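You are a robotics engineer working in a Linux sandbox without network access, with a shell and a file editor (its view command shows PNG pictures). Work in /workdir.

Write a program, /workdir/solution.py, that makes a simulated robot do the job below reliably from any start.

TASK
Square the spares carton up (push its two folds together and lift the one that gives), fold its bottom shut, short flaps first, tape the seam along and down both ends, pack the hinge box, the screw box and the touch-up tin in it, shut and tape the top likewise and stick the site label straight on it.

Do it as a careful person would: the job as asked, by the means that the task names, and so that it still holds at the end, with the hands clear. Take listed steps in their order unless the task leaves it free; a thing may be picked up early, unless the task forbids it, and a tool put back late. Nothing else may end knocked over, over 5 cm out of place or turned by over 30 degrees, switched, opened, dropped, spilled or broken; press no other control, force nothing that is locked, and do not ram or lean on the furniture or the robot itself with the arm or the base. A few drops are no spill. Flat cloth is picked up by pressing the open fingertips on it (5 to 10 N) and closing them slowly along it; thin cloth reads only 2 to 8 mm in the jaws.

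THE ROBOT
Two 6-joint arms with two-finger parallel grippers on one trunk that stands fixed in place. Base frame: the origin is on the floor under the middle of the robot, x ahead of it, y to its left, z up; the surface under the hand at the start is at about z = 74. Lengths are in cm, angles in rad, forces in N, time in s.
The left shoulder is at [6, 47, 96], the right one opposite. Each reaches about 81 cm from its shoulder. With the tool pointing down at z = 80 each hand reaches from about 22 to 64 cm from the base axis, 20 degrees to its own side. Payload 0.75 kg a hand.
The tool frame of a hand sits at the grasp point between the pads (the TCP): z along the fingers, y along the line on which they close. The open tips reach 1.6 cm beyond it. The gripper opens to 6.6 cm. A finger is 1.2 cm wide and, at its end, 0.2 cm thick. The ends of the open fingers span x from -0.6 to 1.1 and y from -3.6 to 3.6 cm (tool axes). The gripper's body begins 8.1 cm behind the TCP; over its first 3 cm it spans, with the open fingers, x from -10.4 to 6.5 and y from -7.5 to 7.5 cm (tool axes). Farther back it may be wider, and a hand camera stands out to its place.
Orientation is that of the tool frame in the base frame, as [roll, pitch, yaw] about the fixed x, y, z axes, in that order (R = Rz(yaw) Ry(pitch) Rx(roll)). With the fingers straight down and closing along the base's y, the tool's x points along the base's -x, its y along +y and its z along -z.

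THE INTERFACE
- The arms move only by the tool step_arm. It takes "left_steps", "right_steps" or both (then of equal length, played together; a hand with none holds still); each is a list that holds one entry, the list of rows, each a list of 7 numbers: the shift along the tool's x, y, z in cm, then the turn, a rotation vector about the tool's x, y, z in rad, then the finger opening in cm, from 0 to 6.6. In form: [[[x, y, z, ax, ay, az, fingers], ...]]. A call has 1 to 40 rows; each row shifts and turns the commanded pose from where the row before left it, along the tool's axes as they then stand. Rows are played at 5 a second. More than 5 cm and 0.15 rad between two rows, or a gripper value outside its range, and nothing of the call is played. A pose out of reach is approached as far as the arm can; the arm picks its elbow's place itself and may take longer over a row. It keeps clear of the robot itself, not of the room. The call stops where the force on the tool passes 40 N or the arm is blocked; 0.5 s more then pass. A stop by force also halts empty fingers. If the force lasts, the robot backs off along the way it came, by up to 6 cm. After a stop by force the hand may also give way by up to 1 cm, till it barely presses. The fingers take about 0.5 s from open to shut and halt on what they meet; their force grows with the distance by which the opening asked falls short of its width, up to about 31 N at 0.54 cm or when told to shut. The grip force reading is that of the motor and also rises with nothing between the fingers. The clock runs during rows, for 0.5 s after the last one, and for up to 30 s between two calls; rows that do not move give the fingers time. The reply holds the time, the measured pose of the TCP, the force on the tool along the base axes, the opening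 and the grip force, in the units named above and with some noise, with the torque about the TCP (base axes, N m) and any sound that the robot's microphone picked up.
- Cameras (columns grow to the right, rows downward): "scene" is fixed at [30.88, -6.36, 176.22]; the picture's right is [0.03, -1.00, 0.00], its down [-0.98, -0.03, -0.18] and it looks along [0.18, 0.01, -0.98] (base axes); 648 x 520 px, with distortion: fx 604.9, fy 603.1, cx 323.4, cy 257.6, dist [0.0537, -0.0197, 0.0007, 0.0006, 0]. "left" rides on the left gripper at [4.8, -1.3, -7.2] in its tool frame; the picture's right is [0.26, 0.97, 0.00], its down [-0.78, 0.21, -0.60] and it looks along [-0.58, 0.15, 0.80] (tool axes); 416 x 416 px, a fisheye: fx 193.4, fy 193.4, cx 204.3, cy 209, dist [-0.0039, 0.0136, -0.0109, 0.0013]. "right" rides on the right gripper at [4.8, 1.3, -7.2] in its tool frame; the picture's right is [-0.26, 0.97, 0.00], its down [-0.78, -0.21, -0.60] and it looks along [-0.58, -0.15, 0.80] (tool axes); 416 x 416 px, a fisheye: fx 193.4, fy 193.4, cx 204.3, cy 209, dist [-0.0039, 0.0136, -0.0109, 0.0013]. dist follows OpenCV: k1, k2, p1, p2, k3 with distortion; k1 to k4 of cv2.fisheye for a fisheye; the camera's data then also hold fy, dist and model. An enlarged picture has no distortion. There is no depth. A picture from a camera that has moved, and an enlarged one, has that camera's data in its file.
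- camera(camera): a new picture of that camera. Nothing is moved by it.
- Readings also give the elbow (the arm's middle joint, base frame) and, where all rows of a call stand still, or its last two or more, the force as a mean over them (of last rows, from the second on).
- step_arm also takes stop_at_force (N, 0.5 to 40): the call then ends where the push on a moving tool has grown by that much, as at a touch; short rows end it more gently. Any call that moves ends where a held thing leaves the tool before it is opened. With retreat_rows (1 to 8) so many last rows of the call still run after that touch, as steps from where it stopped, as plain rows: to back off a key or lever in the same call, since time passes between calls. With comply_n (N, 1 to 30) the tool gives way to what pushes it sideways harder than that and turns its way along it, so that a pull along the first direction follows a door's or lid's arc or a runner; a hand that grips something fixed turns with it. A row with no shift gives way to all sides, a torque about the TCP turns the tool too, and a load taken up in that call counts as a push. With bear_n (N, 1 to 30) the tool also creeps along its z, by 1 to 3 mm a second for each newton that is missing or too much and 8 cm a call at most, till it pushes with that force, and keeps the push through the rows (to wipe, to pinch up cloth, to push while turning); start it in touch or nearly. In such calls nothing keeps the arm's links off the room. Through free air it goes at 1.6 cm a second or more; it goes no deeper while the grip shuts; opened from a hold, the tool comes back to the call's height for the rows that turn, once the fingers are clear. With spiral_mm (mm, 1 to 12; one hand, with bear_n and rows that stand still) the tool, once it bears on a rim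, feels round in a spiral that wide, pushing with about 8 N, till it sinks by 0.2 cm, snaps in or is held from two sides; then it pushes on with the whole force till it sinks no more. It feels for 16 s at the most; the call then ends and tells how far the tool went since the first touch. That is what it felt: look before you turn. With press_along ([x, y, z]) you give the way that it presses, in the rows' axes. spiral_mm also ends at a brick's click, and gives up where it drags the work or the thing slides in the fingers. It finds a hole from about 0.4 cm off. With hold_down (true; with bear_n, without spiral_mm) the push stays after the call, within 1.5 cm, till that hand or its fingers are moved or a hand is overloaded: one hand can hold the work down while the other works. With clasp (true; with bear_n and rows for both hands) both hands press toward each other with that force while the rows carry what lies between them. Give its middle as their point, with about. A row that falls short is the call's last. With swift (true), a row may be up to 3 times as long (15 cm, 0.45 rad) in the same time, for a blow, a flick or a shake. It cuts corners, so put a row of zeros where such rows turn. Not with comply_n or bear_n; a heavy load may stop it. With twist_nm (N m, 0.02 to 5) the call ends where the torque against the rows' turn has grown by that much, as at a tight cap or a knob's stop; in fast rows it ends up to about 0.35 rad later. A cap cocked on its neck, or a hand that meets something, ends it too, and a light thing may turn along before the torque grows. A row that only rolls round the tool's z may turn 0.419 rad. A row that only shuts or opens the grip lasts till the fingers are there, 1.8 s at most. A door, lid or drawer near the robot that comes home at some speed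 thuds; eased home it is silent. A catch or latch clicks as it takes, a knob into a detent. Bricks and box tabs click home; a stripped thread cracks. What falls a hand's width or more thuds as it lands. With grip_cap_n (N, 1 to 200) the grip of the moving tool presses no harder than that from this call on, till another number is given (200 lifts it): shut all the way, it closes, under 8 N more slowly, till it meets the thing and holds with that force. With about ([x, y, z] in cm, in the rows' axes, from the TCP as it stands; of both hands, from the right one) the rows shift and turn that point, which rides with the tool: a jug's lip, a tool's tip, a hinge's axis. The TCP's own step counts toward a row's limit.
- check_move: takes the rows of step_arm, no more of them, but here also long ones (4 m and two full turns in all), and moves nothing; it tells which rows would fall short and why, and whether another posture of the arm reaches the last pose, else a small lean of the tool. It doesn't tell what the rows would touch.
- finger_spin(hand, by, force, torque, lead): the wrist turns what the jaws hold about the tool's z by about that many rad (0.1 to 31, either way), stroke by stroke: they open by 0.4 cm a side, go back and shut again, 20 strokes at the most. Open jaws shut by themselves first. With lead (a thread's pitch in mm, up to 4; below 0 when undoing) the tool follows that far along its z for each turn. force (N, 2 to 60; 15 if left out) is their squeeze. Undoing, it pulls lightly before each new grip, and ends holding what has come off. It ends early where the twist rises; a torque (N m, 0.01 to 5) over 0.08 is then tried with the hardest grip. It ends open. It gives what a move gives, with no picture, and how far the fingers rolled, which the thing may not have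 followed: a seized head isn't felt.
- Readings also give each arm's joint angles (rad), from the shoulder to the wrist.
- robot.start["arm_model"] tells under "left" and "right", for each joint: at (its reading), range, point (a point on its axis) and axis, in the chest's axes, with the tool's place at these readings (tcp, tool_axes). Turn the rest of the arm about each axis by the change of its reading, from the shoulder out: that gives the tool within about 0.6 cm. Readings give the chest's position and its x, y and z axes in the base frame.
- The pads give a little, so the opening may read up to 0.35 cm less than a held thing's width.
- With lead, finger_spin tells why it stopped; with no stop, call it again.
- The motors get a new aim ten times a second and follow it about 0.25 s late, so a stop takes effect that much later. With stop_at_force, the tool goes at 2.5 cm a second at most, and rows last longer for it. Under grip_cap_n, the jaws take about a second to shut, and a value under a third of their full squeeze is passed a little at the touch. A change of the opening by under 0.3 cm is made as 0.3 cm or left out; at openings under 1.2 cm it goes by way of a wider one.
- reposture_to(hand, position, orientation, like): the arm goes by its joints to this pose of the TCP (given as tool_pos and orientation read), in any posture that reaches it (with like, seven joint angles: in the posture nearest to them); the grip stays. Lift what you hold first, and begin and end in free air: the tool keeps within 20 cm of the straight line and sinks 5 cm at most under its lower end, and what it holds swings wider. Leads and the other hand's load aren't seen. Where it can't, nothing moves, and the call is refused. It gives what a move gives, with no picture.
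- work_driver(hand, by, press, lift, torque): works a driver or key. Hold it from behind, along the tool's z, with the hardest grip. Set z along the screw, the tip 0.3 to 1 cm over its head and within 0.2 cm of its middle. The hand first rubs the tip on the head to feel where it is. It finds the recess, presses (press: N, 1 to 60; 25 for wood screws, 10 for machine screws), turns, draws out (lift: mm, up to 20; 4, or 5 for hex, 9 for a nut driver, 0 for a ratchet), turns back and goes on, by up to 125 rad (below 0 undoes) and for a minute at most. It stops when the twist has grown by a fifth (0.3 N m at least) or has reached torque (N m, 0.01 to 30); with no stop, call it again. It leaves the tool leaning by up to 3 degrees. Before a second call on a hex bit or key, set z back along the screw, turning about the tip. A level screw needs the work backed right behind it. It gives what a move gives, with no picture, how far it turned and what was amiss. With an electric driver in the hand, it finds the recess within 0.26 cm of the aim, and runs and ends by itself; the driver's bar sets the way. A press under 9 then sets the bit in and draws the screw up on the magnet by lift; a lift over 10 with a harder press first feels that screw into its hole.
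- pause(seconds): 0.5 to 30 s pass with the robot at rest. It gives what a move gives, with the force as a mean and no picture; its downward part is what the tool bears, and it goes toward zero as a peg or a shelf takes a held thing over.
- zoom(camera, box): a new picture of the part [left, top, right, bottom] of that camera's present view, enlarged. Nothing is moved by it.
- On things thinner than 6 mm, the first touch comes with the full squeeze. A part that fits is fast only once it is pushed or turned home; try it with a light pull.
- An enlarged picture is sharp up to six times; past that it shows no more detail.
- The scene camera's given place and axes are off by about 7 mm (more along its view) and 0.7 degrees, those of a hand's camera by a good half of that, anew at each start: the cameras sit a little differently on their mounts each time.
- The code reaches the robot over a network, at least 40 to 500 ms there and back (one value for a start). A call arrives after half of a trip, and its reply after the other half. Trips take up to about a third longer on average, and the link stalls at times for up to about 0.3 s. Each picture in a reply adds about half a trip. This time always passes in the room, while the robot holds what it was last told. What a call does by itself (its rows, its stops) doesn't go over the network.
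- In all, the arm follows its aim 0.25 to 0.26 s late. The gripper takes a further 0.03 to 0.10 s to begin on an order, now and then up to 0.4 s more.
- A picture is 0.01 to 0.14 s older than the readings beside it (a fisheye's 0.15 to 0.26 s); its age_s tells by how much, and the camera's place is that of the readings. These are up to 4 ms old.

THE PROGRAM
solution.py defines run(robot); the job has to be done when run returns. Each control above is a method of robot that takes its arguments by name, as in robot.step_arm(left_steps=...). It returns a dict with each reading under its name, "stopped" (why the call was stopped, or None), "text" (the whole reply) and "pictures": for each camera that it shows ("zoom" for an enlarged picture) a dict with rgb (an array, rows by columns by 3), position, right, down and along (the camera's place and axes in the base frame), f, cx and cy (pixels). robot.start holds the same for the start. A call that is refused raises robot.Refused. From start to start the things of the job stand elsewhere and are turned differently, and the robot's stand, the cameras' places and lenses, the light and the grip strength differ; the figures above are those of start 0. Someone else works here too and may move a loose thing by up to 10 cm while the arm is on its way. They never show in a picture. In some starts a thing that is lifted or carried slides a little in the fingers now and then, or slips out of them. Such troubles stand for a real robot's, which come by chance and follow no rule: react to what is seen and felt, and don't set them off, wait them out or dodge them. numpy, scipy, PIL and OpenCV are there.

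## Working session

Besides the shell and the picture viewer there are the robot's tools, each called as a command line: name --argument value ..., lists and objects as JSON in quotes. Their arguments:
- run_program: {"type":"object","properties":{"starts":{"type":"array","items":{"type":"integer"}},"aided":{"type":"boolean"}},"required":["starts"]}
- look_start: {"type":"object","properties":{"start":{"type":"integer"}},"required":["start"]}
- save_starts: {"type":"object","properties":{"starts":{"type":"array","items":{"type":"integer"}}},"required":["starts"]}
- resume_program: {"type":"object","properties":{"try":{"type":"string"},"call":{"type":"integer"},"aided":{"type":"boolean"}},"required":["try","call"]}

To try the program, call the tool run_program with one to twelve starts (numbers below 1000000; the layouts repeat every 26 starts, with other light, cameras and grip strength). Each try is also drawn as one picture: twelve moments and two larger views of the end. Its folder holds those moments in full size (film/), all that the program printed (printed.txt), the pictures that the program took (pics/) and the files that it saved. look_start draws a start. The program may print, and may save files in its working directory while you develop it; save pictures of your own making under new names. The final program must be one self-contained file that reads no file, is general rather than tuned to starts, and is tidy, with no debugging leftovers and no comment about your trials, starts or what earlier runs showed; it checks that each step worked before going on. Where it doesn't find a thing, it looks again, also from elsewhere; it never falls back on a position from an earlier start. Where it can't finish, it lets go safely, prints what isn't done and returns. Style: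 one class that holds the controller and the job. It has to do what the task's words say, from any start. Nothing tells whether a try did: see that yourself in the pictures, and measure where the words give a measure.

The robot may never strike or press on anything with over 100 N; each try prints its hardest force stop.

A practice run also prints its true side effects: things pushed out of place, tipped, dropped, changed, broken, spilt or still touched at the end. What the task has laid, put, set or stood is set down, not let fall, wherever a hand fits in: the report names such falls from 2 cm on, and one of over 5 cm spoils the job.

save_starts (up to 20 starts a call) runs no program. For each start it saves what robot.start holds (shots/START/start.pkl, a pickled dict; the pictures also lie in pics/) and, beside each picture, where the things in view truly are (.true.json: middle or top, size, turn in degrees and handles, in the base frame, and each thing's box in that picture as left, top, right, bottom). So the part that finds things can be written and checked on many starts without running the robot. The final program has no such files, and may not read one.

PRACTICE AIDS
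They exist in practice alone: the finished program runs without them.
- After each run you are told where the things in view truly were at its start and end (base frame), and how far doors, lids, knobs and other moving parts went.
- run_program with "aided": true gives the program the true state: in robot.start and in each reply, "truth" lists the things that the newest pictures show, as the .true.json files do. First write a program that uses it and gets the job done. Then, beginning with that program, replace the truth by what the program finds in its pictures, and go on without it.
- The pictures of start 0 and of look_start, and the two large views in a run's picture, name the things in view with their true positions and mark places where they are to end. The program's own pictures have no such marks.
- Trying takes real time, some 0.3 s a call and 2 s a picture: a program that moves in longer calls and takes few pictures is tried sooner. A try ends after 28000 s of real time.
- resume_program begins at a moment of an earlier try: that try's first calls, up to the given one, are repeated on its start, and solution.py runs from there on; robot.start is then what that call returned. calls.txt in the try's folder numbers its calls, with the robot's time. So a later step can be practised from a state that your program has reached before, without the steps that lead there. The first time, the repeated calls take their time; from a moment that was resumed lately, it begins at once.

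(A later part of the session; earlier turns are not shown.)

```bash
cd /workdir/src && cat 10_geom.py 20_shapes.py
```

```text
"""Makes up, packs, tapes and labels the spares carton with two arms.

Lengths are in cm, forces in N; joint angles are in rad, all other angles in degrees.
"""
import itertools
import math

import cv2
import numpy as np
from scipy.ndimage import map_coordinates
from scipy.spatial.transform import Rotation

# ---------------------------------------------------------------- poses

X, Y, Z = np.eye(3)
TABLE = 74.0


def sin(angle):
    return math.sin(math.radians(angle))


def cos(angle):
    return math.cos(math.radians(angle))


def wrap(angle, period=360):
    return (angle + period / 2) % period - period / 2


def norm(v):
    return np.linalg.norm(v, axis=-1)


def unit(v):
    return np.asarray(v, float) / norm(v)


def Rx(angle):
    c, s = cos(angle), sin(angle)
    return np.array([[1.0, 0, 0], [0, c, -s], [0, s, c]])


def Ry(angle):
    c, s = cos(angle), sin(angle)
    return np.array([[c, 0, s], [0, 1.0, 0], [-s, 0, c]])


def Rz(angle):
    c, s = cos(angle), sin(angle)
    return np.array([[c, -s, 0], [s, c, 0], [0, 0, 1.0]])


def rotvec(R):
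    return Rotation.from_matrix(R).as_rotvec()


def rotation(vector):
    return cv2.Rodrigues(np.asarray(vector, float))[0]


def axes(z, x):
    """The rotation with this z axis whose x axis is nearest to x."""
    z = unit(z)
    y = unit(np.cross(z, x))
    return np.column_stack([np.cross(y, z), y, z])


def pose(position=(0, 0, 0), R=np.eye(3)):
    T = np.eye(4)
    T[:3, :3], T[:3, 3] = R, position
    return T


def offset(error):
    """The small move that a shift and a rotation vector make."""
    return pose(error[:3], rotation(error[3:]))


def placed(spot, z=TABLE):
    """The frame of a spot (x, y, yaw) at a height."""
    return pose([spot[0], spot[1], z], Rz(spot[2]))


def inv(T):
    return pose(-T[:3, :3].T @ T[:3, 3], T[:3, :3].T)


def app(T, points):
    return np.asarray(points, float) @ T[:3, :3].T + T[:3, 3]


def shifted(T, step):
    return pose(T[:3, 3] + step, T[:3, :3])


def back(T, distance):
    return shifted(T, -distance * T[:3, 2])


def blend(A, B, t):
    R = A[:3, :3] @ rotation(rotvec(A[:3, :3].T @ B[:3, :3]) * t)
    return pose(A[:3, 3] + t * (B[:3, 3] - A[:3, 3]), R)


def apart(A, B):
    """Distance and turn (rad) between two poses."""
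    turn = math.acos(min(1, max(-1, ((A[:3, :3] * B[:3, :3]).sum() - 1) / 2)))
    return float(norm(B[:3, 3] - A[:3, 3])), turn


def tip_at(point, R, tip=(0, 0, 1.6)):
    """The tool pose that brings a point of the hand, the fingertips by default, to this place."""
    return pose(np.asarray(point, float) - R @ np.array(tip, float), R)


DOWN = axes(-Z, -X)

# ---------------------------------------------------------------- the arms

HANDS = ('left', 'right')
SIDE = {'left': 1, 'right': -1}
OTHER = {'left': 'right', 'right': 'left'}
UPPER_ARM, FOREARM, HAND, CRANK = 30.59, 30.0, 20.0, 0.1974
LIMITS = np.array([[-3.05, 3.05], [-1.815, 1.2217], [0.035, 3.106], [-3.054, 3.054], [-1.8326, 2.199], [-3.054, 3.054]])
STIFFNESS = np.array([72.0, 320.0, 260.0, 75.0, 100.0, 12.0])  # N m per rad
TRAIL_UP = np.array([3, 8, 7, 5, 5, 6]) / 1000  # how far friction holds each joint back
TRAIL_DOWN = np.array([3, 6, 10, 5, 5, 6]) / 1000
SWEEP = np.array([50, 45, 35, 15, 20, 8.0])  # how far each joint moves the hand, per rad


def shoulder(hand):
    return np.array([6.0, 47.0 * SIDE[hand], 96.0])


def footing(hand, error):
    """What an arm's being set a little off on its stand does to its poses."""
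    return pose(shoulder(hand)) @ offset(error[6:12]) @ pose(-shoulder(hand))


def links(hand, q):
    """Tool pose, elbow and wrist at these joint angles."""
    a = np.degrees(q)
    R = Rz(-SIDE[hand] * a[0])
    elbow = shoulder(hand) + R @ Ry(a[1] + math.degrees(CRANK))[:, 2] * UPPER_ARM
    R = R @ Ry(a[1] + a[2])
    wrist = elbow + R[:, 2] * FOREARM
    R = R @ Rz(-SIDE[hand] * a[3]) @ Ry(a[4]) @ Rz(-SIDE[hand] * a[5])
    return pose(wrist + R[:, 2] * HAND, R), elbow, wrist


def fk(hand, q):
    return links(hand, q)[0]


def ik(hand, T):
    """Joint angles with the wrist bent down and flipped over, and the reach that the arm has to spare."""
    m = -SIDE[hand]
    w = T[:3, 3] - T[:3, 2] * HAND - shoulder(hand)
    spare = UPPER_ARM + FOREARM - norm(w)
    d = float(np.clip(norm(w), 1, UPPER_ARM + FOREARM - 1e-6))
    head, lean = math.atan2(w[1], w[0]), math.atan2(math.hypot(w[0], w[1]), w[2])
    upper = lean - math.acos((UPPER_ARM ** 2 + d * d - FOREARM ** 2) / (2 * UPPER_ARM * d)) - CRANK
    fore = lean + math.acos((FOREARM ** 2 + d * d - UPPER_ARM ** 2) / (2 * FOREARM * d))
    W = (Rz(math.degrees(head)) @ Ry(math.degrees(fore))).T @ T[:3, :3]
    bend = math.acos(max(-1, min(1, W[2, 2])))
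    return [np.array([m * head, upper, fore - upper, m * math.atan2(s * W[1, 2], s * W[0, 2]), s * bend,
                      m * math.atan2(s * W[2, 1], -s * W[2, 0])]) for s in (1, -1)], spare


def ik_near(hand, T, near):
    options, spare = ik(hand, T)
    for q in options:
        q[[3, 5]] += 2 * math.pi * np.round((near - q)[[3, 5]] / (2 * math.pi))
    return min(options, key=lambda q: np.abs(q - near).sum()), spare


def give(hand, q, force, point):
    """How far the joints yield when this point of the hand exerts this force (both in tool axes)."""
    if not force.any():
        return np.zeros(6)
    T = fk(hand, q)
    lever = np.array([app(fk(hand, q + d), point) - app(T, point) for d in np.eye(6) * 1e-4]) * 100
    return lever @ (T[:3, :3] @ force) / STIFFNESS


def finger_balls(jaw):
    """The fingers as balls (x, y, z, radius) in the tool frame."""
    finger = np.array([(0.2, 0.1, 1.1, 0.6), (0.1, 0.3, 0.2, 0.85), (-0.2, 0.5, -1.0, 1.25), (-0.6, 0.8, -2.7, 1.7), (-1.1, 1.3, -5.4, 2.6)])
    finger[:, 1] += jaw / 2
    return np.vstack([finger, finger * [1, -1, 1, 1]])


def hand_balls(hand, jaw):
    eye = -1.3 * SIDE[hand]
    rail = [(0, y, -9.5, 1.7) for y in (-5.8, -3, 0, 3, 5.8)]
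    body = [(-7.5, 0, -12, 3.0), (-4, 0, -12.5, 2.2), (4.8, eye, -8.2, 1.8), (3.2, eye, -10.5, 2.0), (0, 0, -13, 3.7), (0, 0, -17, 3.7)]
    return np.vstack([finger_balls(jaw), rail, body])


def carried(T, balls):
    return np.column_stack([app(T, balls[:, :3]), balls[:, 3]])


def block(T, size):
    """An obstacle: a box of this size about the frame T."""
    return inv(T), np.asarray(size, float) / 2


def gap(balls, obstacle):
    T, half = obstacle
    d = np.abs(app(T, balls[:, :3])) - half
    return float((norm(np.maximum(d, 0)) + np.minimum(d.max(axis=1), 0) - balls[:, 3]).min())


def gap_between(a, b):
    return float((norm(a[:, None, :3] - b[None, :, :3]) - a[:, None, 3] - b[None, :, 3]).min())


STAND = {'table': block(pose([60, 0, 64]), [200, 200, 20]), 'plate': block(pose([0, 0, 74]), [39, 140, 20]),
         'mast': block(pose([-14, 0, 110]), [12, 16, 120])}
NO_LOAD = {'balls': np.zeros((0, 4)), 'point': np.array([0, 0, 1.6]), 'weight': 0.0, 'middle': np.zeros(3)}
REST = np.array([0.0, -0.45, 1.85, 0.0, 1.55, 0.0])

# ---------------------------------------------------------------- the things

GOODS = {'hinge box': (11.5, 5.2, 3.6), 'screw box': (7.2, 4.8, 3.8), 'tin': (5.1, 5.1, 4.0)}
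RIM = {'inverted': 92.8, 'upright': 84.4}  # height of the upper long flaps' creases
LABEL_HEIGHT = 81.5


def part(colour, middle, size, rounded=False):
    return colour, pose(middle), np.array(size) / 2, rounded


def moved(T, parts):
    return [(colour, T @ frame, half, rounded) for colour, frame, half, rounded in parts]


def tube(corner, upper=(0, 0, 0, 0), lower=(0, 0, 0, 0)):
    """The carton about its middle, x along the seam, z up; flaps in the order +x, -x, +y, -y, 90 when shut."""
    across, parts = cos(corner) * X + sin(corner) * Y, []
    for i, (middle, along) in enumerate([(12 * X, across), (-12 * X, -across), (8.5 * across, -X), (-8.5 * across, X)]):
        wall = pose(middle, axes(Z, along)) @ pose(-0.2 * Y)
        length, crease = (17, 4.7) if i < 2 else (24, 5.1)
        parts += moved(wall, [part('card', (0, 0, 0), (length, 0.4, 2 * crease))])
        for end, angle in ((1, upper[i]), (-1, lower[i])):
            flap = part('card', (0, 0, 4.3 * end), (length - 0.6, 0.4, 8.6))
            parts += moved(wall @ pose(end * crease * Z, Rx(-end * angle)), [flap])
    return parts


def lying(spot):
    """The middle of the carton as it lies on a long wall; the spot is that wall's, yaw along the tube, then the corner angle."""
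    return placed(spot) @ pose([0, -8.5 * cos(spot[3]), 0.4 + 8.5 * sin(spot[3])], np.column_stack([Y, -Z, -X]))


def printed(colour, size, band):
    """A box with a coloured band (middle, size) on its white lid."""
    return [part('any', (0, 0, size[2] / 2), size), part('white', (0, 0, size[2]), (*size[:2], 0.02)),
            part(colour, (*band[0], size[2]), (*band[1], 0.04))]


SHAPES = {
    'flat': [part('face', (0, -17, 1.35), (10.1, 24, 0.02)), part('face', (0, -16.85, 1.35), (27.3, 23.7, 0.02))]
    + moved(pose([0, -5, 1.35], Rx(-2)), [part('face', (0, 8.5, 0), (9.4, 17, 0.02)), part('face', (0, 8.3, 0), (26.55, 16.6, 0.02))]),
    'hinge box': printed('blue', GOODS['hinge box'], ((0, 1.89), (11.45, 1.42))),
    'screw box': printed('red', GOODS['screw box'], ((2.59, 0), (2.03, 4.8))),
    'tin': [part('green', (0, 0, 4), (3.53, 3.53, 0.02), True)],
    'gun': [part('red', (3.65, 0.9, 5.5), (7.56, 7.56, 0.02), True), part('orange', (3.65, 0.9, 5.3), (11, 11, 0.02), True),
            part('red', (-8.7, -1.75, 2.8), (12.9, 2.05, 3.2))],
    'leaflet': [part('paper', (1, 0, 0.3), (2, 42, 0.02)), part('any', (7, 0, 0.3), (10, 50, 0.02))],
    'label': [part('pale', (0, 0, 7.5), (11.5, 7.7, 0.02)), part('dark', (2.6, 0, 3.7), (11.8, 12, 7.4))],
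}


def shape(name, spot):
    """A thing's parts: colour, frame, half sizes and whether it is a disc."""
    if name == 'lying':
        return moved(lying(spot), tube(spot[3]))
    if name in RIM:
        return moved(placed(spot, RIM[name] - 5.1), tube(spot[3], spot[4:], [90 * (name == 'upright')] * 4))
    return moved(placed(spot), SHAPES[name])
```

```bash
cd /workdir/src && cat 30_vision.py 40_motion.py
```

```text
# ---------------------------------------------------------------- pictures

def camera_pose(picture):
    R = Rotation.from_matrix(np.column_stack([picture['right'], picture['down'], picture['along']]))
    return pose(picture['position'], R.as_matrix())


def project(picture, eye, points):
    """The pixels at which a camera at the pose eye sees these points."""
    d = (np.asarray(points, float) - eye[:3, 3]) @ eye[:3, :3]
    x, y, z = d[..., 0], d[..., 1], d[..., 2]
    if picture.get('model') == 'fisheye':
        r = np.hypot(x, y) + 1e-9
        angle = np.arctan2(r, z)
        scale = angle * np.polyval([*picture['dist'][::-1], 1], np.minimum(angle, 1.3) ** 2) / r
        x, y = x * scale, y * scale
    else:
        x, y = x / z, y / z
        k1, k2, p1, p2, k3 = picture.get('dist', np.zeros(5))
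        r2 = np.minimum(x * x + y * y, 1.5)
        scale = 1 + r2 * (k1 + r2 * (k2 + r2 * k3))
        x, y = x * scale + 2 * p1 * x * y + p2 * (r2 + 2 * x * x), y * scale + 2 * p2 * x * y + p1 * (r2 + 2 * y * y)
    return np.stack([picture['cx'] + picture['f'] * x, picture['cy'] + picture.get('fy', picture['f']) * y], axis=-1)


def sample(image, pixels):
    """The image's values at these pixels, 0 outside it."""
    pixels = np.float32(pixels)
    return cv2.remap(image, pixels[..., 0], pixels[..., 1], cv2.INTER_LINEAR)


def grid(xs, ys, z):
    return np.stack([*np.meshgrid(xs, ys, indexing='ij'), np.full((len(xs), len(ys)), float(z))], axis=-1)


def ramp(value, low, high):
    return np.clip((value - low) / (high - low), 0, 1)


def table_grey(picture):
    points = grid(np.arange(36, 75), np.arange(-62, 40), TABLE)
    rgb = sample(picture['rgb'], project(picture, camera_pose(picture), points)).reshape(-1, 3) + 1.0
    light = rgb.mean(axis=1)
    plain = (np.abs(rgb[:, 0] - rgb[:, 2]) < 0.34 * light) & (light > 0.55 * np.percentile(light[light > 2], 80))
    return np.float32(np.median(rgb[plain], axis=0))


def colour_maps(picture, grey):
    """How well each pixel fits each of the things' colours, from 0 to 1."""
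    rgb = cv2.GaussianBlur(np.float32(picture['rgb']), (0, 0), 0.7) / grey
    r, g, b = rgb.transpose(2, 0, 1) + 0.03
    warm, rosy, light = (r - b) / (r + b), (r - g) / (r + g), rgb.mean(axis=2)
    maps = {'card': ramp(warm, 0.12, 0.22) * ramp(warm, 0.56, 0.48) * ramp(rosy, 0.24, 0.18) * ramp(light, 0.1, 0.2),
            'orange': ramp(warm, 0.42, 0.55) * ramp(rosy, 0.42, 0.34),
            'red': ramp(rosy, 0.04, 0.14) * ramp(rosy / np.maximum(warm, 0.01), 0.6, 0.8),
            'blue': ramp(warm, -0.04, -0.16) * ramp(light, 0.15, 0.3),
            'green': ramp(rosy, -0.03, -0.08) * ramp(g - b, 0, 0.04),
            'white': ramp(light, 0.95, 1.25) * ramp(np.abs(warm), 0.2, 0.1),
            'pale': ramp(light, 0.55, 1.05),
            'dark': ramp(light, 0.7, 0.5) * ramp(np.abs(warm), 0.3, 0.2),
            'known': np.ones_like(light), 'rgb': rgb}
    maps['paper'] = ramp(light + 3 * warm, 0.8, 1.4) * ramp(warm, 0.25, 0.15)
    maps['face'] = maps['card'] * ramp(light, 0.45, 0.75)
    if picture.get('model') == 'fisheye':
        rows, columns = np.indices(light.shape)
        maps['known'] *= np.hypot(columns - picture['cx'], rows - picture['cy']) < 195
    return maps


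def cast(origin, points, parts):
    """The colour that each ray from the origin through the points meets first, '' for none."""
    depth, first = np.full(points.shape[:-1], np.inf), np.full(points.shape[:-1], -1)
    for i, (_, frame, half, rounded) in enumerate(parts):
        start, way = app(inv(frame), origin) / half, (points - origin) @ frame[:3, :3] / half + 1e-9
        ends = (-1 - start) / way, (1 - start) / way
        near, far = np.minimum(*ends).max(axis=-1), np.maximum(*ends).min(axis=-1)
        hit = (0 < near) & (near < far) & (near < depth)
        if rounded:
            hit &= norm((start + near[..., None] * way)[..., :2]) < 1
        depth[hit], first[hit] = near[hit], i
    return np.array([p[0] for p in parts] + [''])[first]


def hidden(origin, points, balls):
    """Whether one of the balls lies between the origin and each point."""
    way, to = points - origin, balls[:, :3] - origin
    along = way @ to.T / norm(way)[..., None]
    inside = ((to ** 2).sum(axis=1) - along ** 2 < balls[:, 3] ** 2) & (along > 0) & (along < norm(way)[..., None] + 1)
    return inside.any(axis=-1)


def edge_points(half, rounded):
    """Points along a part's edges and the edges' directions, in its own frame and in half sizes."""
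    if rounded:
        angles = np.linspace(0, 2 * math.pi, 32, endpoint=False)
        c, s = np.cos(angles), np.sin(angles)
        return np.column_stack([c, s, np.ones(32)]), np.column_stack([-s, c, np.zeros(32)])
    points, directions = [], []
    for axis in np.flatnonzero(half > 0.5):
        steps = np.linspace(-1, 1, int(5 * math.sqrt(half[axis])) + 4)[1:-1]
        for corner, step in itertools.product(itertools.product((-1, 1), repeat=2), steps):
            if half[2] > 0.05 or corner[1] > 0:
                points.append(np.insert(np.array(corner, float), axis, step))
                directions.append(np.eye(3)[axis])
    return np.array(points), np.array(directions)


def placed_points(parts, index, local):
    frames, halves = (np.array([p[k] for p in parts])[index] for k in (1, 2))
    return np.einsum('nij,nj->ni', frames[:, :3, :3], local * halves) + frames[:, :3, 3]


def outline(view, eye, parts, reach):
    """Matches the outlines of a thing's colours with edges up to reach (cm) away in the picture.

    Gives the parts' numbers, points in their frames, the pixels found for them and the edges' normals there.
    """
    picture, maps, origin = view['picture'], view['maps'], eye[:3, 3]
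    marks = [(i, *edge_points(p[2], p[3])) for i, p in enumerate(parts) if p[0] in TRACED]
    index = np.concatenate([[i] * len(points) for i, points, _ in marks])
    local, directions = (np.vstack([m[k] for m in marks]) for k in (1, 2))
    points, colour = placed_points(parts, index, local), np.array([p[0] for p in parts])[index]
    directions = placed_points(parts, index, local + directions) - points
    directions /= norm(directions)[:, None]
    side = np.cross(directions, points - origin)
    side /= norm(side)[:, None] + 1e-9
    pixel = norm(points - origin) / picture['f']
    offsets = np.column_stack([-2.5 * pixel, -0.2 * pixel, 0.2 * pixel, 2.5 * pixel])
    seen = cast(origin, points[:, None] + offsets[..., None] * side[:, None], parts)
    own = seen == colour[:, None]
    side[own[:, 3]] *= -1
    at = project(picture, eye, points)
    keep = (own[:, 0] == own[:, 1]) & (own[:, 1] != own[:, 2]) & (own[:, 2] == own[:, 3]) & (seen != 'any').all(axis=1)
    keep &= (colour != 'pale') | (seen == 'dark').any(axis=1)
    keep &= (sample(maps['known'], at[None])[0] > 0.9) & ~hidden(origin, points, view['arms'])
    if not keep.any():
        return index[keep], local[keep], at[keep], at[keep], 0
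    index, local, points, colour, directions, side, at = (a[keep] for a in (index, local, points, colour, directions, side, at))
    normal = (project(picture, eye, points + 0.05 * directions) - at)[:, ::-1] * [1, -1]
    normal *= np.sign(((project(picture, eye, points + 0.05 * side) - at) * normal).sum(axis=1, keepdims=True)) / norm(normal)[:, None]
    span = np.maximum(reach / pixel[keep], 1.5)[:, None]
    steps = np.arange(-math.ceil(span.max()) - 3, math.ceil(span.max()) + 3.1, 0.5)
    line = at[:, None] + steps[:, None] * normal[:, None]
    fits = sum(sample(maps[c], line) * (colour == c)[:, None] for c in set(colour))
    dark, known = sample(maps['dark'], line), sample(maps['known'], line)
    drop = (fits[:, :-12] + fits[:, 3:-9] - fits[:, 9:-3] - fits[:, 12:]) / 2 * (known[:, 12:] > 0.9) * (np.abs(steps[6:-6]) <= span)
    drop *= (np.minimum(dark[:, 12:], dark[:, 9:-3]) < 0.5) | (colour == 'pale')[:, None]
    best = (drop - 0.15 * np.abs(steps[6:-6]) / span).argmax(axis=1)
    found = at + steps[6:-6][best][:, None] * normal
    profile = sample(maps['rgb'], found[:, None] + np.linspace(-2.5, 2.5, 11)[:, None] * normal[:, None])
    contrast = profile[:, :1] - profile[:, -1:]
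    share = np.clip(((profile - profile[:, -1:]) * contrast).sum(axis=2) / ((contrast ** 2).sum(axis=2) + 1e-6), 0, 1)
    found += ((share.sum(axis=1) - 0.5) / 2 - 2.5)[:, None] * normal
    good = drop[np.arange(len(best)), best] > 0.35
    return index[good], local[good], found[good], normal[good], len(good)


TRACED = ('card', 'face', 'red', 'blue', 'green', 'pale')

SPOT_SPREAD = np.array([3.0, 3, 10, 10, 20, 20, 20, 20])
ERROR_SPREAD = (np.repeat([0.7, 1.2, 0.012], [2, 1, 3]),  # of the scene camera's place and axes
                np.repeat([0.04, 0.4, 0.006, 0.001, 0.3, 0.5, 0.006], [6, 3, 2, 1, 2, 1, 3]))  # of an arm's joints, footing, camera
NUDGE = 0.001


def nudges(spread):
    return np.vstack([0 * spread, NUDGE * np.diag(spread)])


class Packer:
    """Drives the two soft arms in true space, looks at the work and does the job."""

    def __init__(self, robot):
        self.robot, self.now = robot, robot.start
        self.errors = {'left': np.zeros(18), 'right': np.zeros(18), 'scene': np.zeros(6)}
        self.q = {h: self.joints(h) for h in HANDS}
        self.sent = {h: pose(self.reading(h)[:3, 3], DOWN) for h in HANDS}
        self.jaw = {h: 6.6 for h in HANDS}
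        self.trail = {h: np.zeros(6) for h in HANDS}
        self.sag = {h: np.zeros(6) for h in HANDS}
        self.push = {h: np.zeros(3) for h in HANDS}
        self.load = {h: NO_LOAD for h in HANDS}
        self.obstacles = dict(STAND)
        self.grey, self.spots, self.stations = {}, {}, {}
        self.heard = ''

    # ------------------------------------------------------------ readings

    def call(self, name, **arguments):
        try:
            reply = getattr(self.robot, name)(**arguments)
        except self.robot.Refused as refusal:
            raise RuntimeError(f'{name} was refused: {refusal}')
        if 'left_tool_pos' in reply:
            self.now = reply
        self.heard += ''.join(line for line in reply['text'].split('\n') if 'heard' in line)
        return reply

    def reading(self, hand):
        return pose(self.now[hand + '_tool_pos'], Rotation.from_euler('xyz', self.now[hand + '_orientation']).as_matrix())

    def motors(self, hand):
        rough = np.delete(self.now[hand + '_joint angles'], 2)
        return ik_near(hand, self.reading(hand), rough)[0] if abs(rough[4]) > 0.1 and rough[2] > 0.3 else rough

    def joints(self, hand):
        return self.motors(hand) + self.errors[hand][:6]

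    def place(self, hand, q):
        return footing(hand, self.errors[hand]) @ fk(hand, q)

    def tool(self, hand):
        return self.place(hand, self.joints(hand))

    def aim(self, hand):
        return self.place(hand, self.q[hand])

    def width(self, hand):
        return self.now[hand + '_gripper_width']

    # ------------------------------------------------------------ moving

    def room(self, hand, q):
        """How far the nearest joint is from its stop."""
        motors = q - self.errors[hand][:6]
        return min((motors - LIMITS[:, 0]).min(), (LIMITS[:, 1] - motors).min())

    def posture(self, hand, T, flipped=False, near=None):
        T = inv(footing(hand, self.errors[hand])) @ T
        q, spare = ik(hand, T) if near is None else ik_near(hand, T, near)
        q = q[flipped] if near is None else q
        if spare < 0.3 or self.room(hand, q) < 0.03:
            raise RuntimeError(f'the {hand} hand cannot reach {T[:3, 3].round()}')
        return q

    def rows(self, keys, pushes, speed):
        """For each hand, rows of joint angles and push that run through its key poses (straight) or key postures."""
        paths = {h: [np.r_[self.q[h], self.push[h]]] for h in keys}
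        for i in range(max(map(len, keys.values()))):
            count, excess = 1, 2
            while excess > 1.001:
                parts, excess = {}, 0
                for h in keys:
                    goal, q, push = keys[h][min(i, len(keys[h]) - 1)], paths[h][-1][:6], paths[h][-1][6:]
                    qs = [q]
                    for t in np.arange(1, count + 1) / count:
                        qs.append(q + (goal - q) * t if goal.ndim == 1 else self.posture(h, blend(self.place(h, q), goal, t), near=qs[-1]))
                    final = fk(h, qs[-1])[:3, :3].T @ pushes[h][min(i, len(pushes[h]) - 1)] if h in pushes else push
                    parts[h] = np.hstack([qs, np.linspace(push, final, count + 1)])[1:]
                    excess = max(excess, norm(final - push) / count / 2.5)
                    for a, b in zip(qs, qs[1:]):
                        step, turn = apart(fk(h, a), fk(h, b))
                        excess = max(excess, step / min(speed / 5, 3.8), turn / min(speed / 60, 0.115), np.abs(b - a).max() / 0.2)
                if count > 300:
                    raise RuntimeError('a path runs through a singular posture')
                count = max(count + 1, math.ceil(count * excess))
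            for h in keys:
                paths[h] += list(parts[h])
        return paths

    def order(self, hand, row, change):
        """The pose to ask for so that the soft arm comes to rest at the row's joint angles with the row's push."""
        q, load = row[:6], self.load[hand]
        self.trail[hand] = np.clip(self.trail[hand] + change[:6] / 0.003, -1, 1)
        down = TRAIL_DOWN + np.eye(6)[1] * 0.028 * max(0.0, math.sin(q[1] + CRANK + 0.1))
        friction = self.trail[hand] * np.where(self.trail[hand] > 0, TRAIL_UP, down)
        bend = give(hand, q, row[6:], load['point']) + give(hand, q, load['weight'] * fk(hand, q)[2, :3], load['middle'])
        return fk(hand, q - self.errors[hand][:6] - self.sag[hand] + bend + friction)

    def move(self, left=None, right=None, speed=18.0, jaws=None, push=None, wait=0, **options):
        """Moves through poses or postures; push gives the force that each hand is to exert at each of them."""
        keys = {h: [k] if isinstance(k, np.ndarray) else list(k) for h, k in zip(HANDS, (left, right)) if k is not None}
        pushes = {h: np.atleast_2d(force) for h, force in (push or {}).items()}
        for h in [*(jaws or {}), *pushes]:
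            keys.setdefault(h, [self.q[h]])
        paths = {h: path + path[-1:] * wait for h, path in self.rows(keys, pushes, speed).items()}
        self.jaw.update(jaws or {})
        total = min(map(len, paths.values())) - 1
        for first in range(0, total, 40):
            last = min(total, first + 40)
            orders, steps = {h: [self.sent[h]] for h in paths}, {h + '_steps': [[]] for h in paths}
            for (h, path), i in itertools.product(paths.items(), range(first, last)):
                A, B = orders[h][-1], self.order(h, path[i + 1], path[i + 1] - path[i])
                step, turn = apart(A, B)
                orders[h].append(blend(A, B, 1 / max(1, step / 4.95, turn / 0.149)))
                D = inv(A) @ orders[h][-1]
                steps[h + '_steps'][0].append(np.r_[D[:3, 3], rotvec(D[:3, :3]), self.jaw[h]].tolist())
            reply = self.call('step_arm', **steps, **options)
            if reply['stopped'] or 'out of reach' in reply['text']:
                self.catch_up(reply['text'], orders)
                raise RuntimeError('a move ended early: ' + (reply['stopped'] or 'out of reach'))
            for h, path in paths.items():
                self.sent[h], self.q[h], self.push[h] = orders[h][-1], path[last][:6], path[last][6:]

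    def catch_up(self, text, orders):
        """Finds out where the commands stand after a call that ended early."""
        for h in HANDS:
            here = self.reading(h)
            if 'now the measured one' in text:
                self.sent[h] = here
            elif h in orders:
                way = [blend(A, B, t) for A, B in zip(orders[h], orders[h][1:]) for t in np.linspace(0, 1, 11)]
                self.sent[h] = min(way, key=lambda T: np.dot(apart(T, here), (1, 3)))
            else:
                continue
            self.q[h], self.push[h] = self.joints(h), np.zeros(3)

    def grip(self, hands, width, **options):
        self.move(jaws={h: width for h in hands}, wait=3, **options)

    def relax(self, *hands):
        self.move(push={h: np.zeros(3) for h in hands})

    def settle(self, *hands):
        """In free air: takes what the hands are off their aim out of the moves that follow."""
        for h in hands:
            self.sag[h] = np.clip(self.sag[h] + self.joints(h) - self.q[h], -0.04, 0.04)

    def reposture(self, hand, q):
        """Goes by the joints; after it the robot's command is known exactly."""
        motors = q - self.errors[hand][:6]
        T = fk(hand, motors)
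        reply = self.call('reposture_to', hand=hand, position=T[:3, 3].tolist(), like=np.insert(motors, 2, 0).tolist(),
                          orientation=Rotation.from_matrix(T[:3, :3]).as_euler('xyz').tolist())
        if reply['stopped']:
            self.catch_up(reply['text'], {hand: [self.reading(hand)] * 2})
            raise RuntimeError('a move ended early: ' + reply['stopped'])
        self.sent[hand], self.q[hand] = T, q

    # ------------------------------------------------------------ finding a free way

    def balls(self, hand, q, jaw=None, load=None):
        T, elbow, wrist = links(hand, q)
        own = np.vstack([hand_balls(hand, self.jaw[hand] if jaw is None else jaw), (load or self.load[hand])['balls']])
        forearm = np.column_stack([np.linspace(wrist, elbow, 8), np.full(8, 3.6)])
        return carried(footing(hand, self.errors[hand]), np.vstack([carried(T, own), forearm]))

    def route(self, hand, goal, jaw, margin=2.5):
        """Postures up to the goal that keep clear of everything known, less so only near a tight start or end."""
        start, other = self.q[hand], self.balls(OTHER[hand], self.q[OTHER[hand]])
        low, high = LIMITS.T + self.errors[hand][:6] + [[0.1], [-0.1]]
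        (low if goal[4] > 0 else high)[4] = math.copysign(0.25, goal[4])

        def body(q):
            return self.balls(hand, q, jaw)

        def gaps(balls):
            return np.array([gap_between(balls, other)] + [gap(balls, o) for o in self.obstacles.values()])

        ends = [(body(q), gaps(body(q)) - 0.25) for q in (start, goal)]

        def free(q):
            balls = body(q)
            need = np.min([slack + 0.2 * norm((balls - end)[:, :3]).max() for end, slack in ends], axis=0)
            return np.all(gaps(balls) >= np.minimum(need, margin))

        def clear(a, b):
            count = math.ceil((norm((body(a) - body(b))[:, :3]).max() + 5 * np.abs(a - b).max()) / 1.5) + 1
            return all(free(a + (b - a) * i / count) for i in sorted(range(1, count + 1), key=lambda i: i * 0.618 % 1))

        def tree(q):
            T = fk(hand, q)
            ways = [[q]]
            for step in (-4 * T[:3, 2], -8 * T[:3, 2], 6 * Z, 12 * Z, 22 * Z, 8 * Z - 5 * T[:3, 2],
                         8 * unit(shoulder(hand) - T[:3, 3]) - 8 * T[:3, 2]):
                out, spare = ik_near(hand, shifted(T, step), q)
                if spare > 1 and np.all(out > low) and np.all(out < high) and clear(q, out):
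                    ways.append([q, out])
            return ways

        def shortcut(way):
            if len(way) == 1:
                return []
            i = next(i for i in range(len(way) - 1, 0, -1) if i == 1 or clear(way[0], way[i]))
            return [way[i]] + shortcut(way[i:])

        if clear(start, goal):
            return [goal]
        trees, random = (tree(start), tree(goal)), np.random.default_rng(0)
        for a, b in sorted(itertools.product(*trees), key=lambda pair: np.abs(pair[0][-1] - pair[1][-1]) @ SWEEP):
            if clear(a[-1], b[-1]):
                return shortcut(a + b[::-1])
        for i in range(1500):
            aim = np.clip(start + random.random() * (goal - start) + random.normal(0, 0.25 + i / 1500, 6), low, high)
            way = min(trees[i % 2], key=lambda w: np.abs(w[-1] - aim) @ SWEEP)
            new = way[-1] + (aim - way[-1]) * min(1, 25 / (np.abs(way[-1] - aim) @ SWEEP))
            if clear(way[-1], new):
                trees[i % 2].append(way + [new])
                for rest in sorted(trees[1 - i % 2], key=lambda w: np.abs(w[-1] - new) @ SWEEP)[:2]:
                    if clear(new, rest[-1]):
                        return shortcut((way + [new] + rest[::-1])[::-1 if i % 2 else 1])
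        raise RuntimeError(f'no free way for the {hand} hand')

    def travel(self, hand, goal, jaw=None, **options):
        """Goes through free air to a pose or posture, round all that is known."""
        goal = goal if goal.ndim == 1 else self.posture(hand, goal)
        jaw = self.jaw[hand] if jaw is None else jaw
        if goal[4] * self.q[hand][4] < 0:
            roll, bend = (goal + self.q[hand])[[3, 5]] / 2, 0.3 * np.sign(goal[4])
            self.travel(hand, np.array([0.35, -0.6, 2.1, roll[0], -bend, roll[1]]), jaw)
            self.reposture(hand, np.array([0.35, -0.6, 2.1, roll[0], bend, roll[1]]))
        self.sag[hand] = np.zeros(6)
        self.move(**{hand: self.route(hand, goal, max(jaw, self.jaw[hand]))}, jaws={hand: jaw}, **options)
```

```bash
cd /workdir/src && cat 50_seeing.py dev_overlay.py x_collect.py fake.py mk.py vz.py; cat ../last.sh
```

```text
    # ------------------------------------------------------------ looking

    def view(self, camera, picture):
        """A picture with what is needed to measure in it."""
        if camera not in self.grey:
            self.grey[camera] = table_grey(picture)
        arms = [self.balls(h, self.joints(h), self.width(h)) for h in HANDS if h != camera]
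        if camera in HANDS:
            arms.append(carried(self.tool(camera), finger_balls(self.width(camera)) * [1, 1, 1, 1.35]))
        view = {'camera': camera, 'picture': picture, 'maps': colour_maps(picture, self.grey[camera]),
                'arms': np.vstack(arms), 'mount': camera_pose(picture)}
        if camera in HANDS:
            view.update(motors=self.motors(camera), mount=inv(self.reading(camera)) @ view['mount'])
        return view

    def eye(self, view, error=None):
        """Where the camera of a view truly was."""
        camera = view['camera']
        error = self.errors[camera] if error is None else error
        T = view['mount'] @ offset(error[-6:])
        return footing(camera, error) @ fk(camera, view['motors'] + error[:6]) @ T if camera in HANDS else T

    def overhead(self, views, points, colours):
        """The colours' maps at these points, blended from all views, and the weight that each view has at each point."""
        sums, weights = dict.fromkeys(colours, 0), []
        for view in views:
            eye = self.eye(view)
            pixels, way = project(view['picture'], eye, points), eye[:3, 3] - points
            weight = sample(view['maps']['known'], pixels) * ramp(way[..., 2] / norm(way), 0.55, 0.9) * (way @ eye[:3, 2] < 0)
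            weights.append(weight * ~hidden(eye[:3, 3], points, view['arms']) * np.minimum(view['picture']['f'] / norm(way), 10))
            for c in colours:
                sums[c] = sums[c] + (sample(view['maps'][c], pixels).T * weights[-1].T).T
        return {c: np.float32(sums[c].T / (sum(weights).T + 0.05)).T for c in colours}, np.array(weights)

    def table_edge(self, views, points, contrast):
        """The first row of these points on the table's plane at which the table ends in a straight line, or the view does."""
        maps, weights = self.overhead(views, points, ['rgb'])
        usable = (weights.sum(axis=0) > 1) & (np.abs(app(inv(placed(self.spots['flat'])), points) + 8.5 * Y) > (16, 23, 1)).any(axis=-1)
        change = np.ma.masked_array(maps['rgb'][4:] - maps['rgb'][:-4], np.dstack([~(usable[4:] & usable[:-4])] * 3))
        strength = norm(np.ma.median(change, axis=1).filled(1))
        self.s = strength
        return points[3 + np.argmax(np.r_[strength, 1] > contrast), 0]

    def match(self, views, name, spot, reach, turns):
        """The best match of a thing within reach (cm) of a spot and at these turns from it: its score, up to 1, and its spot."""
        parts = shape(name, spot)
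        height = max(p[1][2, 3] for p in parts)
        radius = max(norm(p[1][:2, 3] - spot[:2]) + norm(p[2]) for p in parts) + 2
        step = max(0.3, radius / 50)
        inner, outer = (np.arange(-int(r / step), int(r / step) + 1) * step for r in (radius, radius + reach))
        maps, weights = self.overhead(views, grid(spot[0] + outer, spot[1] + outer, height), {p[0] for p in parts} - {'any'})
        unseen = np.float32(0.35 * ramp(weights.sum(axis=0), 0.5, 0))
        origin = np.average([self.eye(view)[:3, 3] for view in views], axis=0, weights=weights.sum(axis=(1, 2)) + 1e-9)
        best = (-1, spot)
        for turn in turns:
            turned = np.r_[spot[:2], spot[2] + turn, spot[3:]]
            seen, score = cast(origin, grid(spot[0] + inner, spot[1] + inner, height), shape(name, turned)), 0
            for colour, values in maps.items():
                inside = seen == colour
                around = (cv2.blur(np.float32(inside), (9, 9)) > 0.1) & ~inside & (seen != 'any')
                template = np.float32(inside / max(1, inside.sum()) - around / max(1, around.sum()))
                score = score + cv2.matchTemplate(values + unseen, template, cv2.TM_CCORR) / len(maps)
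            where = np.array(np.unravel_index(score.argmax(), score.shape))
            if score.max() > best[0]:
                best = (float(score.max()), np.r_[turned[:2] + (where - (len(score) - 1) / 2) * step, turned[2:]])
        return best

    def fit(self, views, spots, reaches, calibrate=False):
        """Moves the things (and the cameras' and joints' errors) till their outlines lie on those in the views.

        Gives the spots, and for each thing the share of its outline that was found there.
        """
        state = {name: np.array(spot, float) for name, spot in spots.items()}
        prior = {name: (spot.copy(), SPOT_SPREAD[:len(spot)]) for name, spot in state.items()}
        for camera in {view['camera'] for view in views} if calibrate else ():
            state[camera] = self.errors[camera]
            prior[camera] = (0, ERROR_SPREAD[camera in HANDS])
        ends = np.cumsum([0] + [len(x) for x in state.values()])
        columns = {key: slice(a, b) for key, a, b in zip(state, ends, ends[1:])}
        for reach in reaches:
            bodies = {name: [shape(name, state[name] + d) for d in nudges(prior[name][1])] for name in spots}
            slopes, misses, noise, names, sought = [], [], [], [], dict.fromkeys(spots, 0)
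            for view in views:
                camera, picture = view['camera'], view['picture']
                eyes = [self.eye(view, state[camera] + d) for d in nudges(prior[camera][1])] if calibrate else [self.eye(view)]
                for name, body in bodies.items():
                    index, local, found, normal, count = outline(view, eyes[0], body[0], reach)
                    sought[name] += count
                    if len(index) < 4:
                        continue
                    points = [placed_points(parts, index, local) for parts in body]
                    slope = np.zeros((len(index), ends[-1]))
                    for key, pairs in ((name, [(eyes[0], p) for p in points]), (camera, [(e, points[0]) for e in eyes])):
                        miss = np.column_stack([((project(picture, *pair) - found) * normal).sum(axis=1) for pair in pairs])
                        if key in columns:
                            slope[:, columns[key]] = (miss[:, 1:] - miss[:, :1]) / NUDGE
                    pixel = norm(points[0] - eyes[0][:3, 3]) / picture['f']
                    slopes.append(slope), misses.append(miss[:, 0]), noise.append(np.hypot(0.4, max(0.06, reach / 5) / pixel))
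                    names += [name] * len(index)
            if not names:
                return spots, dict.fromkeys(spots, 0.0)
            noise = np.concatenate(noise)
            slope, miss = np.vstack(slopes) / noise[:, None], np.concatenate(misses) / noise
            drift, step = np.concatenate([(state[key] - prior[key][0]) / prior[key][1] for key in state]), np.zeros(ends[-1])
            for _ in range(8):
                weighted = slope.T / (1 + (miss + slope @ step) ** 2) / 6
                step = -np.linalg.solve(weighted @ slope + np.eye(ends[-1]), weighted @ miss + drift)
            for key in state:
                state[key] += step[columns[key]] * prior[key][1]
        close = np.array(names)[np.abs(miss + slope @ step) < 2]
        self.last = dict(miss=miss + slope @ step, noise=noise, cov=np.linalg.inv(weighted @ slope + np.eye(ends[-1])), columns=columns, sought=sought)
        return {name: state[name] for name in spots}, {name: (close == name).sum() / max(sought[name], 12) for name in spots}

# ================================================================ development overlay
import os, pickle, sys, time
np.set_printoptions(precision=2, suppress=True, linewidth=220)


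def log(*a):
    with open('log.txt', 'a') as f:
        print(*a, file=f)


class Dev(Packer):
    TRACE = ()

    def __init__(self, robot, state=None):
        self.calls, self.things, self.stage = 0, {}, ''
        if state:
            self.robot = robot
            self.__dict__.update(pickle.load(open(state, 'rb')))
        else:
            super().__init__(robot)
            self.note(robot.start)

    def save(self, name):
        d = {k: v for k, v in self.__dict__.items() if k != 'robot'}
        d['now'] = {k: v for k, v in self.now.items() if k != 'pictures'}
        pickle.dump(d, open(name + '.pkl', 'wb'))
        log(f'== {name} call {self.calls} t {self.now["time"]:.0f}')

    def note(self, r):
        for t in r.get('truth', []):
            self.things[t['name'].replace('spares carton ', '')] = dict(t, call=self.calls)

    def where(self):
        f, out = sys._getframe(2), []
        while f:
            if f.f_code.co_name not in ('call', 'move', 'travel', 'grip', 'relax', 'where', 'run', 'look', 'wrapped', '<module>', '<lambda>') and 'solution' in f.f_code.co_filename:
                out.append(f'{f.f_code.co_name}:{f.f_lineno}')
            f = f.f_back
        return out[0] if out else ''

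    def call(self, name, **k):
        self.calls += 1
        r = super().call(name, **k)
        self.note(r)
        if name in ('camera', 'zoom'):
            for cam, p in r['pictures'].items():
                os.makedirs('dump', exist_ok=True)
                pickle.dump(dict(pic=p, src=k['camera'], now={a: v for a, v in self.now.items() if a != 'pictures'}, things=self.things, errors=self.errors,
                                 grey=self.grey, spots=self.spots, where=self.where(), calls=self.calls), open(f'dump/{self.calls:04d}_{k["camera"]}.pkl', 'wb'))
        else:
            extra = [l for l in r['text'].split('\n') if l and not l.startswith(('left_', 'right_', 'time', 'chest', 'left joints', 'right joints', 'stops so far'))]
            if extra:
                log('  NOTE', self.calls, ' | '.join(extra)[:230])
        return r

    def move(self, left=None, right=None, **k):
        try:
            super().move(left, right, **k)
        finally:
            out = [f'[{self.calls}] {self.where()}']
            for h, g in zip(HANDS, (left, right)):
                if g is not None or h in (k.get('jaws') or {}) or h in (k.get('push') or {}):
                    M = self.tool(h)
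                    out.append(f"{h[0].upper()} p{M[:3, 3].round(1)} e{(M[:3, 3] - self.aim(h)[:3, 3]).round(1)} F{np.round(self.now[h + '_force'])} w{self.width(h)}")
            log(*out)
        if self.where().split(':')[0] in self.TRACE:
            self.snap()

    def snap(self, size=56):
        p = self.robot.start['pictures']['scene'] if 'scene0' not in self.__dict__ else self.scene0
        t = self.things['inside']['top']
        d = np.array([t[0], t[1], 86]) - p['position']; z = d @ p['along']
        u, v, r = p['cx'] + p['f'] * (d @ p['right']) / z, p['cy'] + p['f'] * (d @ p['down']) / z, size / 2 * p['f'] / z
        self.call('zoom', camera='scene', box=[int(b) for b in (max(0, u - r * 1.24), max(0, v - r), min(647, u + r * 1.24), min(519, v + r))])
        self.angles()

    def angles(self):
        ab = lambda n: ''.join(w[0] for w in n.split())
        new = {n: t for n, t in self.things.items() if t['call'] == self.calls}
        s = ' '.join(f"{ab(n)}={t['now']:.0f}" for n, t in sorted(new.items(), key=lambda x: x[0].split()[::-1]) if 'now' in t)
        for n, t in new.items():
            if n in ('spares carton', 'inside'):
                s += f" | {n[:6]} {t.get('centre', t.get('top'))} y{t.get('yaw')} t{t.get('tilt')}"
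        log('       T', s)

def sights(b, hand, target, count, rng):
    found = []
    head = math.degrees(math.atan2(*(target - shoulder(hand))[1::-1]))
    while len(found) < 150:
        wrist = shoulder(hand) + Rz(head + rng.uniform(-35, 35)) @ [rng.uniform(28, 56), 0, rng.uniform(4, 30)]
        R = axes(target - wrist, -Rz(head)[:, 0]) @ Rz(rng.uniform(-100, 100)) @ Ry(rng.uniform(-5, 30)) @ Rx(rng.uniform(-25, 25))
        (q, _), spare = ik(hand, pose(wrist + HAND * R[:, 2], R))
        if spare > 2 and b.room(hand, q) > 0.3 and q[4] > 0.4 and min(gap(b.balls(hand, q), o) for o in b.obstacles.values()) > 3 and gap_between(b.balls(hand, q), b.balls(OTHER[hand], b.q[OTHER[hand]])) > 5:
            found.append(q)
    chosen = [b.q[hand]]
    for _ in range(count):
        chosen.append(max(found, key=lambda q: min(norm((q - c) * [2, 2, 2, 1, 1.5, 0.7]) for c in chosen)))
    order = [chosen.pop(0)]
    while chosen:
        order.append(chosen.pop(int(np.argmin([np.abs(c - order[-1]).max() for c in chosen]))))
    return order[1:]


def run(robot):
    b = Dev(robot)
    b.obstacles.update(things=block(pose([60, 0, 78]), [200, 200, 12]), leaflet=block(pose([80, -15, 90]), [40, 80, 26]))
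    for h in HANDS:
        b.travel(h, REST); b.reposture(h, REST)
    b.call('camera', camera='scene')
    t = b.things['inside']; yaw = t['yaw'] + 90
    O = np.array(t['top']) + Rz(yaw) @ [4.5, -8.5, 0]; O[2] = 75
    rng = np.random.default_rng(0)
    for h in HANDS[::-1]:
        for q in sights(b, h, O, 9, rng):
            b.travel(h, q, wait=2); b.call('camera', camera=h)
        for x, y in ((42, 22), (50, 32)) if h == 'left' else ((48, -52),):
            b.travel(h, pose([x, y, 100], DOWN @ Ry(10)), wait=2); b.call('camera', camera=h)
        b.obstacles.pop('things')
        for n in ('hinge box', 'screw box', 'touch-up tin') if h == 'left' else ('red tape gun',):
            if n in b.things:
                t = b.things[n]; c = np.array(t['centre']); a = wrap(t['yaw'] + (90 if 'screw' in n else 0) + 20, 180) - 20
                try:
                    T = pose([c[0], c[1], 89], Rz(a if 'gun' not in n else 0) @ DOWN)
                    b.travel(h, shifted(T, 5 * Z)); b.move(**{h: T}, wait=2); b.call('camera', camera=h); b.move(**{h: shifted(T, 5 * Z)})
                except RuntimeError as e:
                    log(e)
        b.obstacles.update(things=block(pose([60, 0, 78]), [200, 200, 12]))
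        if h == 'left':
            t = b.things['site label']; F = placed([*t['centre'][:2], t['yaw'] + 90], 81.5)
            try:
                b.travel(h, F @ pose([-9, 0, 9], axes([cos(30), 0, -sin(30)], Y)), wait=2); b.call('camera', camera=h)
            except RuntimeError as e:
                log(e)
        b.travel(h, REST)
    for box in ([0, 0, 340, 272], [307, 0, 647, 272], [0, 247, 340, 519], [307, 247, 647, 519]):
        b.call('zoom', camera='scene', box=box)
    b.save('end')
"""Stand-in robot that follows every command exactly (reach check only)."""
import sys,os,runpy,pickle,re,json,glob,numpy as np
def load():
    os.makedirs('/tmp/dry',exist_ok=True); os.chdir('/tmp/dry')
    if os.path.exists('log.txt'): os.remove('log.txt')
    G={'__name__':'solution'}; exec(compile(open('/workdir/solution.py').read(),'solution.py','exec'),G); return G
def truth(i):
    out={}
    for f in glob.glob(f'/workdir/shots/{i}/pics/*.true.json'):
        d=json.load(open(f))
        for t in (d if isinstance(d,list) else d.get('things',d)): out[t['name']]=t
    return list(out.values())
class Fake:
    class Refused(Exception): pass
    def __init__(s,G,now,sent=None,truth=()):
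        s.G=G; s.now=now; s.truth=list(truth); Rot=G['Rotation']
        s.T=dict(sent) if sent else {h:G['pose'](now[h+'_tool_pos'],G['DOWN']) for h in G['HANDS']}
        s.q={h:np.delete(now[h+'_joint angles'],2) for h in s.T}; s.w={h:now[h+'_gripper_width'] for h in s.T}; s.t=0; s.start=s.reply(); s.low={}
    def reply(s):
        r=dict(s.now,stopped=None,text='',truth=s.truth,time=s.t); r.setdefault('pictures',{})
        for h,T in s.T.items():
            r[h+'_tool_pos']=T[:3,3]; r[h+'_orientation']=s.G['Rotation'].from_matrix(T[:3,:3]).as_euler('xyz'); r[h+'_joint angles']=np.insert(s.q[h],2,0); r[h+'_gripper_width']=s.w[h]
        return r
    def step_arm(s,**k):
        G=s.G; n=0
        for h in s.T:
            rows=k.get(h+'_steps',[[]])[0]; n=max(n,len(rows))
            for row in rows:
                s.T[h]=s.T[h]@G['pose'](row[:3],G['rotation'](row[3:6])); s.q[h],sp=G['ik_near'](h,s.T[h],s.q[h]); s.w[h]=row[6]
                L=G['LIMITS']; m=min((s.q[h]-L[:,0]).min(),(L[:,1]-s.q[h]).min())
                s.low[h]=np.minimum(s.low.get(h,[99,99,99]),[sp,m,abs(s.q[h][4])])
        s.t+=n/5+0.5
        return s.reply()
    def reposture_to(s,hand,position,orientation,like):
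        s.T[hand]=s.G['pose'](position,s.G['Rotation'].from_euler('xyz',orientation).as_matrix()); s.q[hand]=np.delete(like,2); return s.reply()
    def __getattr__(s,n): return lambda **k: dict(s.reply(),pictures={})
if __name__=='__main__':
    import time
    G=load()
    for i in map(int,sys.argv[1:]):
        f=Fake(G,pickle.load(open(f'/workdir/shots/{i}/start.pkl','rb')),truth=truth(i)); t=time.time()
        try: G['run'](f); print(i,'ok',round(f.t),'s, cpu',round(time.time()-t),f.low)
        except Exception as e:
            import traceback; print(i,'FAIL',[(t.name,t.lineno) for t in traceback.extract_tb(e.__traceback__)][1:],repr(e))
"""mk.py [x_file]: no argument builds the final program; with one, the development build."""
import sys,glob,os
os.chdir(os.path.dirname(os.path.abspath(__file__)))
fs=sorted(glob.glob('[1-8]*.py'))+(['dev_overlay.py',sys.argv[1]] if len(sys.argv)>1 else ['90_run.py'])
src=''.join(open(f).read() for f in fs)
compile(src,'solution.py','exec'); open('/workdir/solution.py','w').write(src)
import sys,glob,pickle,os,time
os.chdir('/workdir/src')
exec(''.join(open(f).read() for f in sorted(glob.glob('[1-8]*.py'))))
np.set_printoptions(precision=2, suppress=True, linewidth=220)
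STARTS=[31,45,47,49,37,38,42,32,35,28,46,41]
def dumps(s,run='059'): return [pickle.load(open(f,'rb')) for f in sorted(glob.glob(f'/workdir/runs/{run}_start{s}/dump/*.pkl'))]
def show(ims,cols,name='/tmp/a.png'):
    H=max(i.shape[0] for i in ims); W=max(i.shape[1] for i in ims)
    ims=[i if i.ndim==3 else np.dstack([i]*3) for i in ims]
    ims=[np.pad(np.clip(i,0,255).astype(np.uint8),((0,H-i.shape[0]+2),(0,W-i.shape[1]+2),(0,0))) for i in ims]
    while len(ims)%cols: ims.append(ims[0]*0)
    cv2.imwrite(name,np.vstack([np.hstack(ims[i:i+cols]) for i in range(0,len(ims),cols)])[...,::-1])
class R0:
    def __init__(s,now): s.start=now
def setup(ds):
    b=Packer(R0(ds[0]['now'])); vs=[]
    for d in ds:
        b.now=d['now']; vs.append(b.view(d['src'],d['pic']))
    return b,vs
def truths(things):
    o={}
    for n,k,dy in (('flat','spares carton',90),('hinge box','hinge box',0),('screw box','screw box',90),('tin','touch-up tin',0),('gun','red tape gun',0),('label','site label',90)):
        if k in things: t=things[k]; o[n]=np.array([*t['centre'][:2],wrap(t['yaw']+dy)],float)
    return o
def draw(b,v,spots,reach=0.4,scale=1,crop=None):
    im=cv2.resize(v['picture']['rgb'],None,fx=scale,fy=scale,interpolation=cv2.INTER_CUBIC); eye=b.eye(v)
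    for n,s in spots.items():
        parts=shape(n,s); i,l,f,nn,c=outline(v,eye,parts,reach)
        if len(i):
            for p,q in zip(project(v['picture'],eye,placed_points(parts,i,l)),f):
                cv2.circle(im,tuple(int(round(a)) for a in (q+.5)*scale-.5),0 if scale<2 else 1,(255,0,255),-1); cv2.circle(im,tuple(int(round(a)) for a in (p+.5)*scale-.5),0 if scale<2 else 1,(0,255,0),-1)
    return im
#!/bin/bash
# usage: last.sh [cols scale first count] : log of newest run + montage /tmp/a.png
d=$(ls -dt /workdir/runs/* | head -1); echo $d
cut -c1-${W:-200} $d/log.txt | tail -${5:-60}; grep -A12 Traceback $d/printed.txt
python3 /workdir/mont.py /tmp/a.png ${1:-4} ${2:-0.7} $(ls $d/pics/*.png | grep -v '/000_' | tail -n +${3:-1} | head -${4:-12})
```

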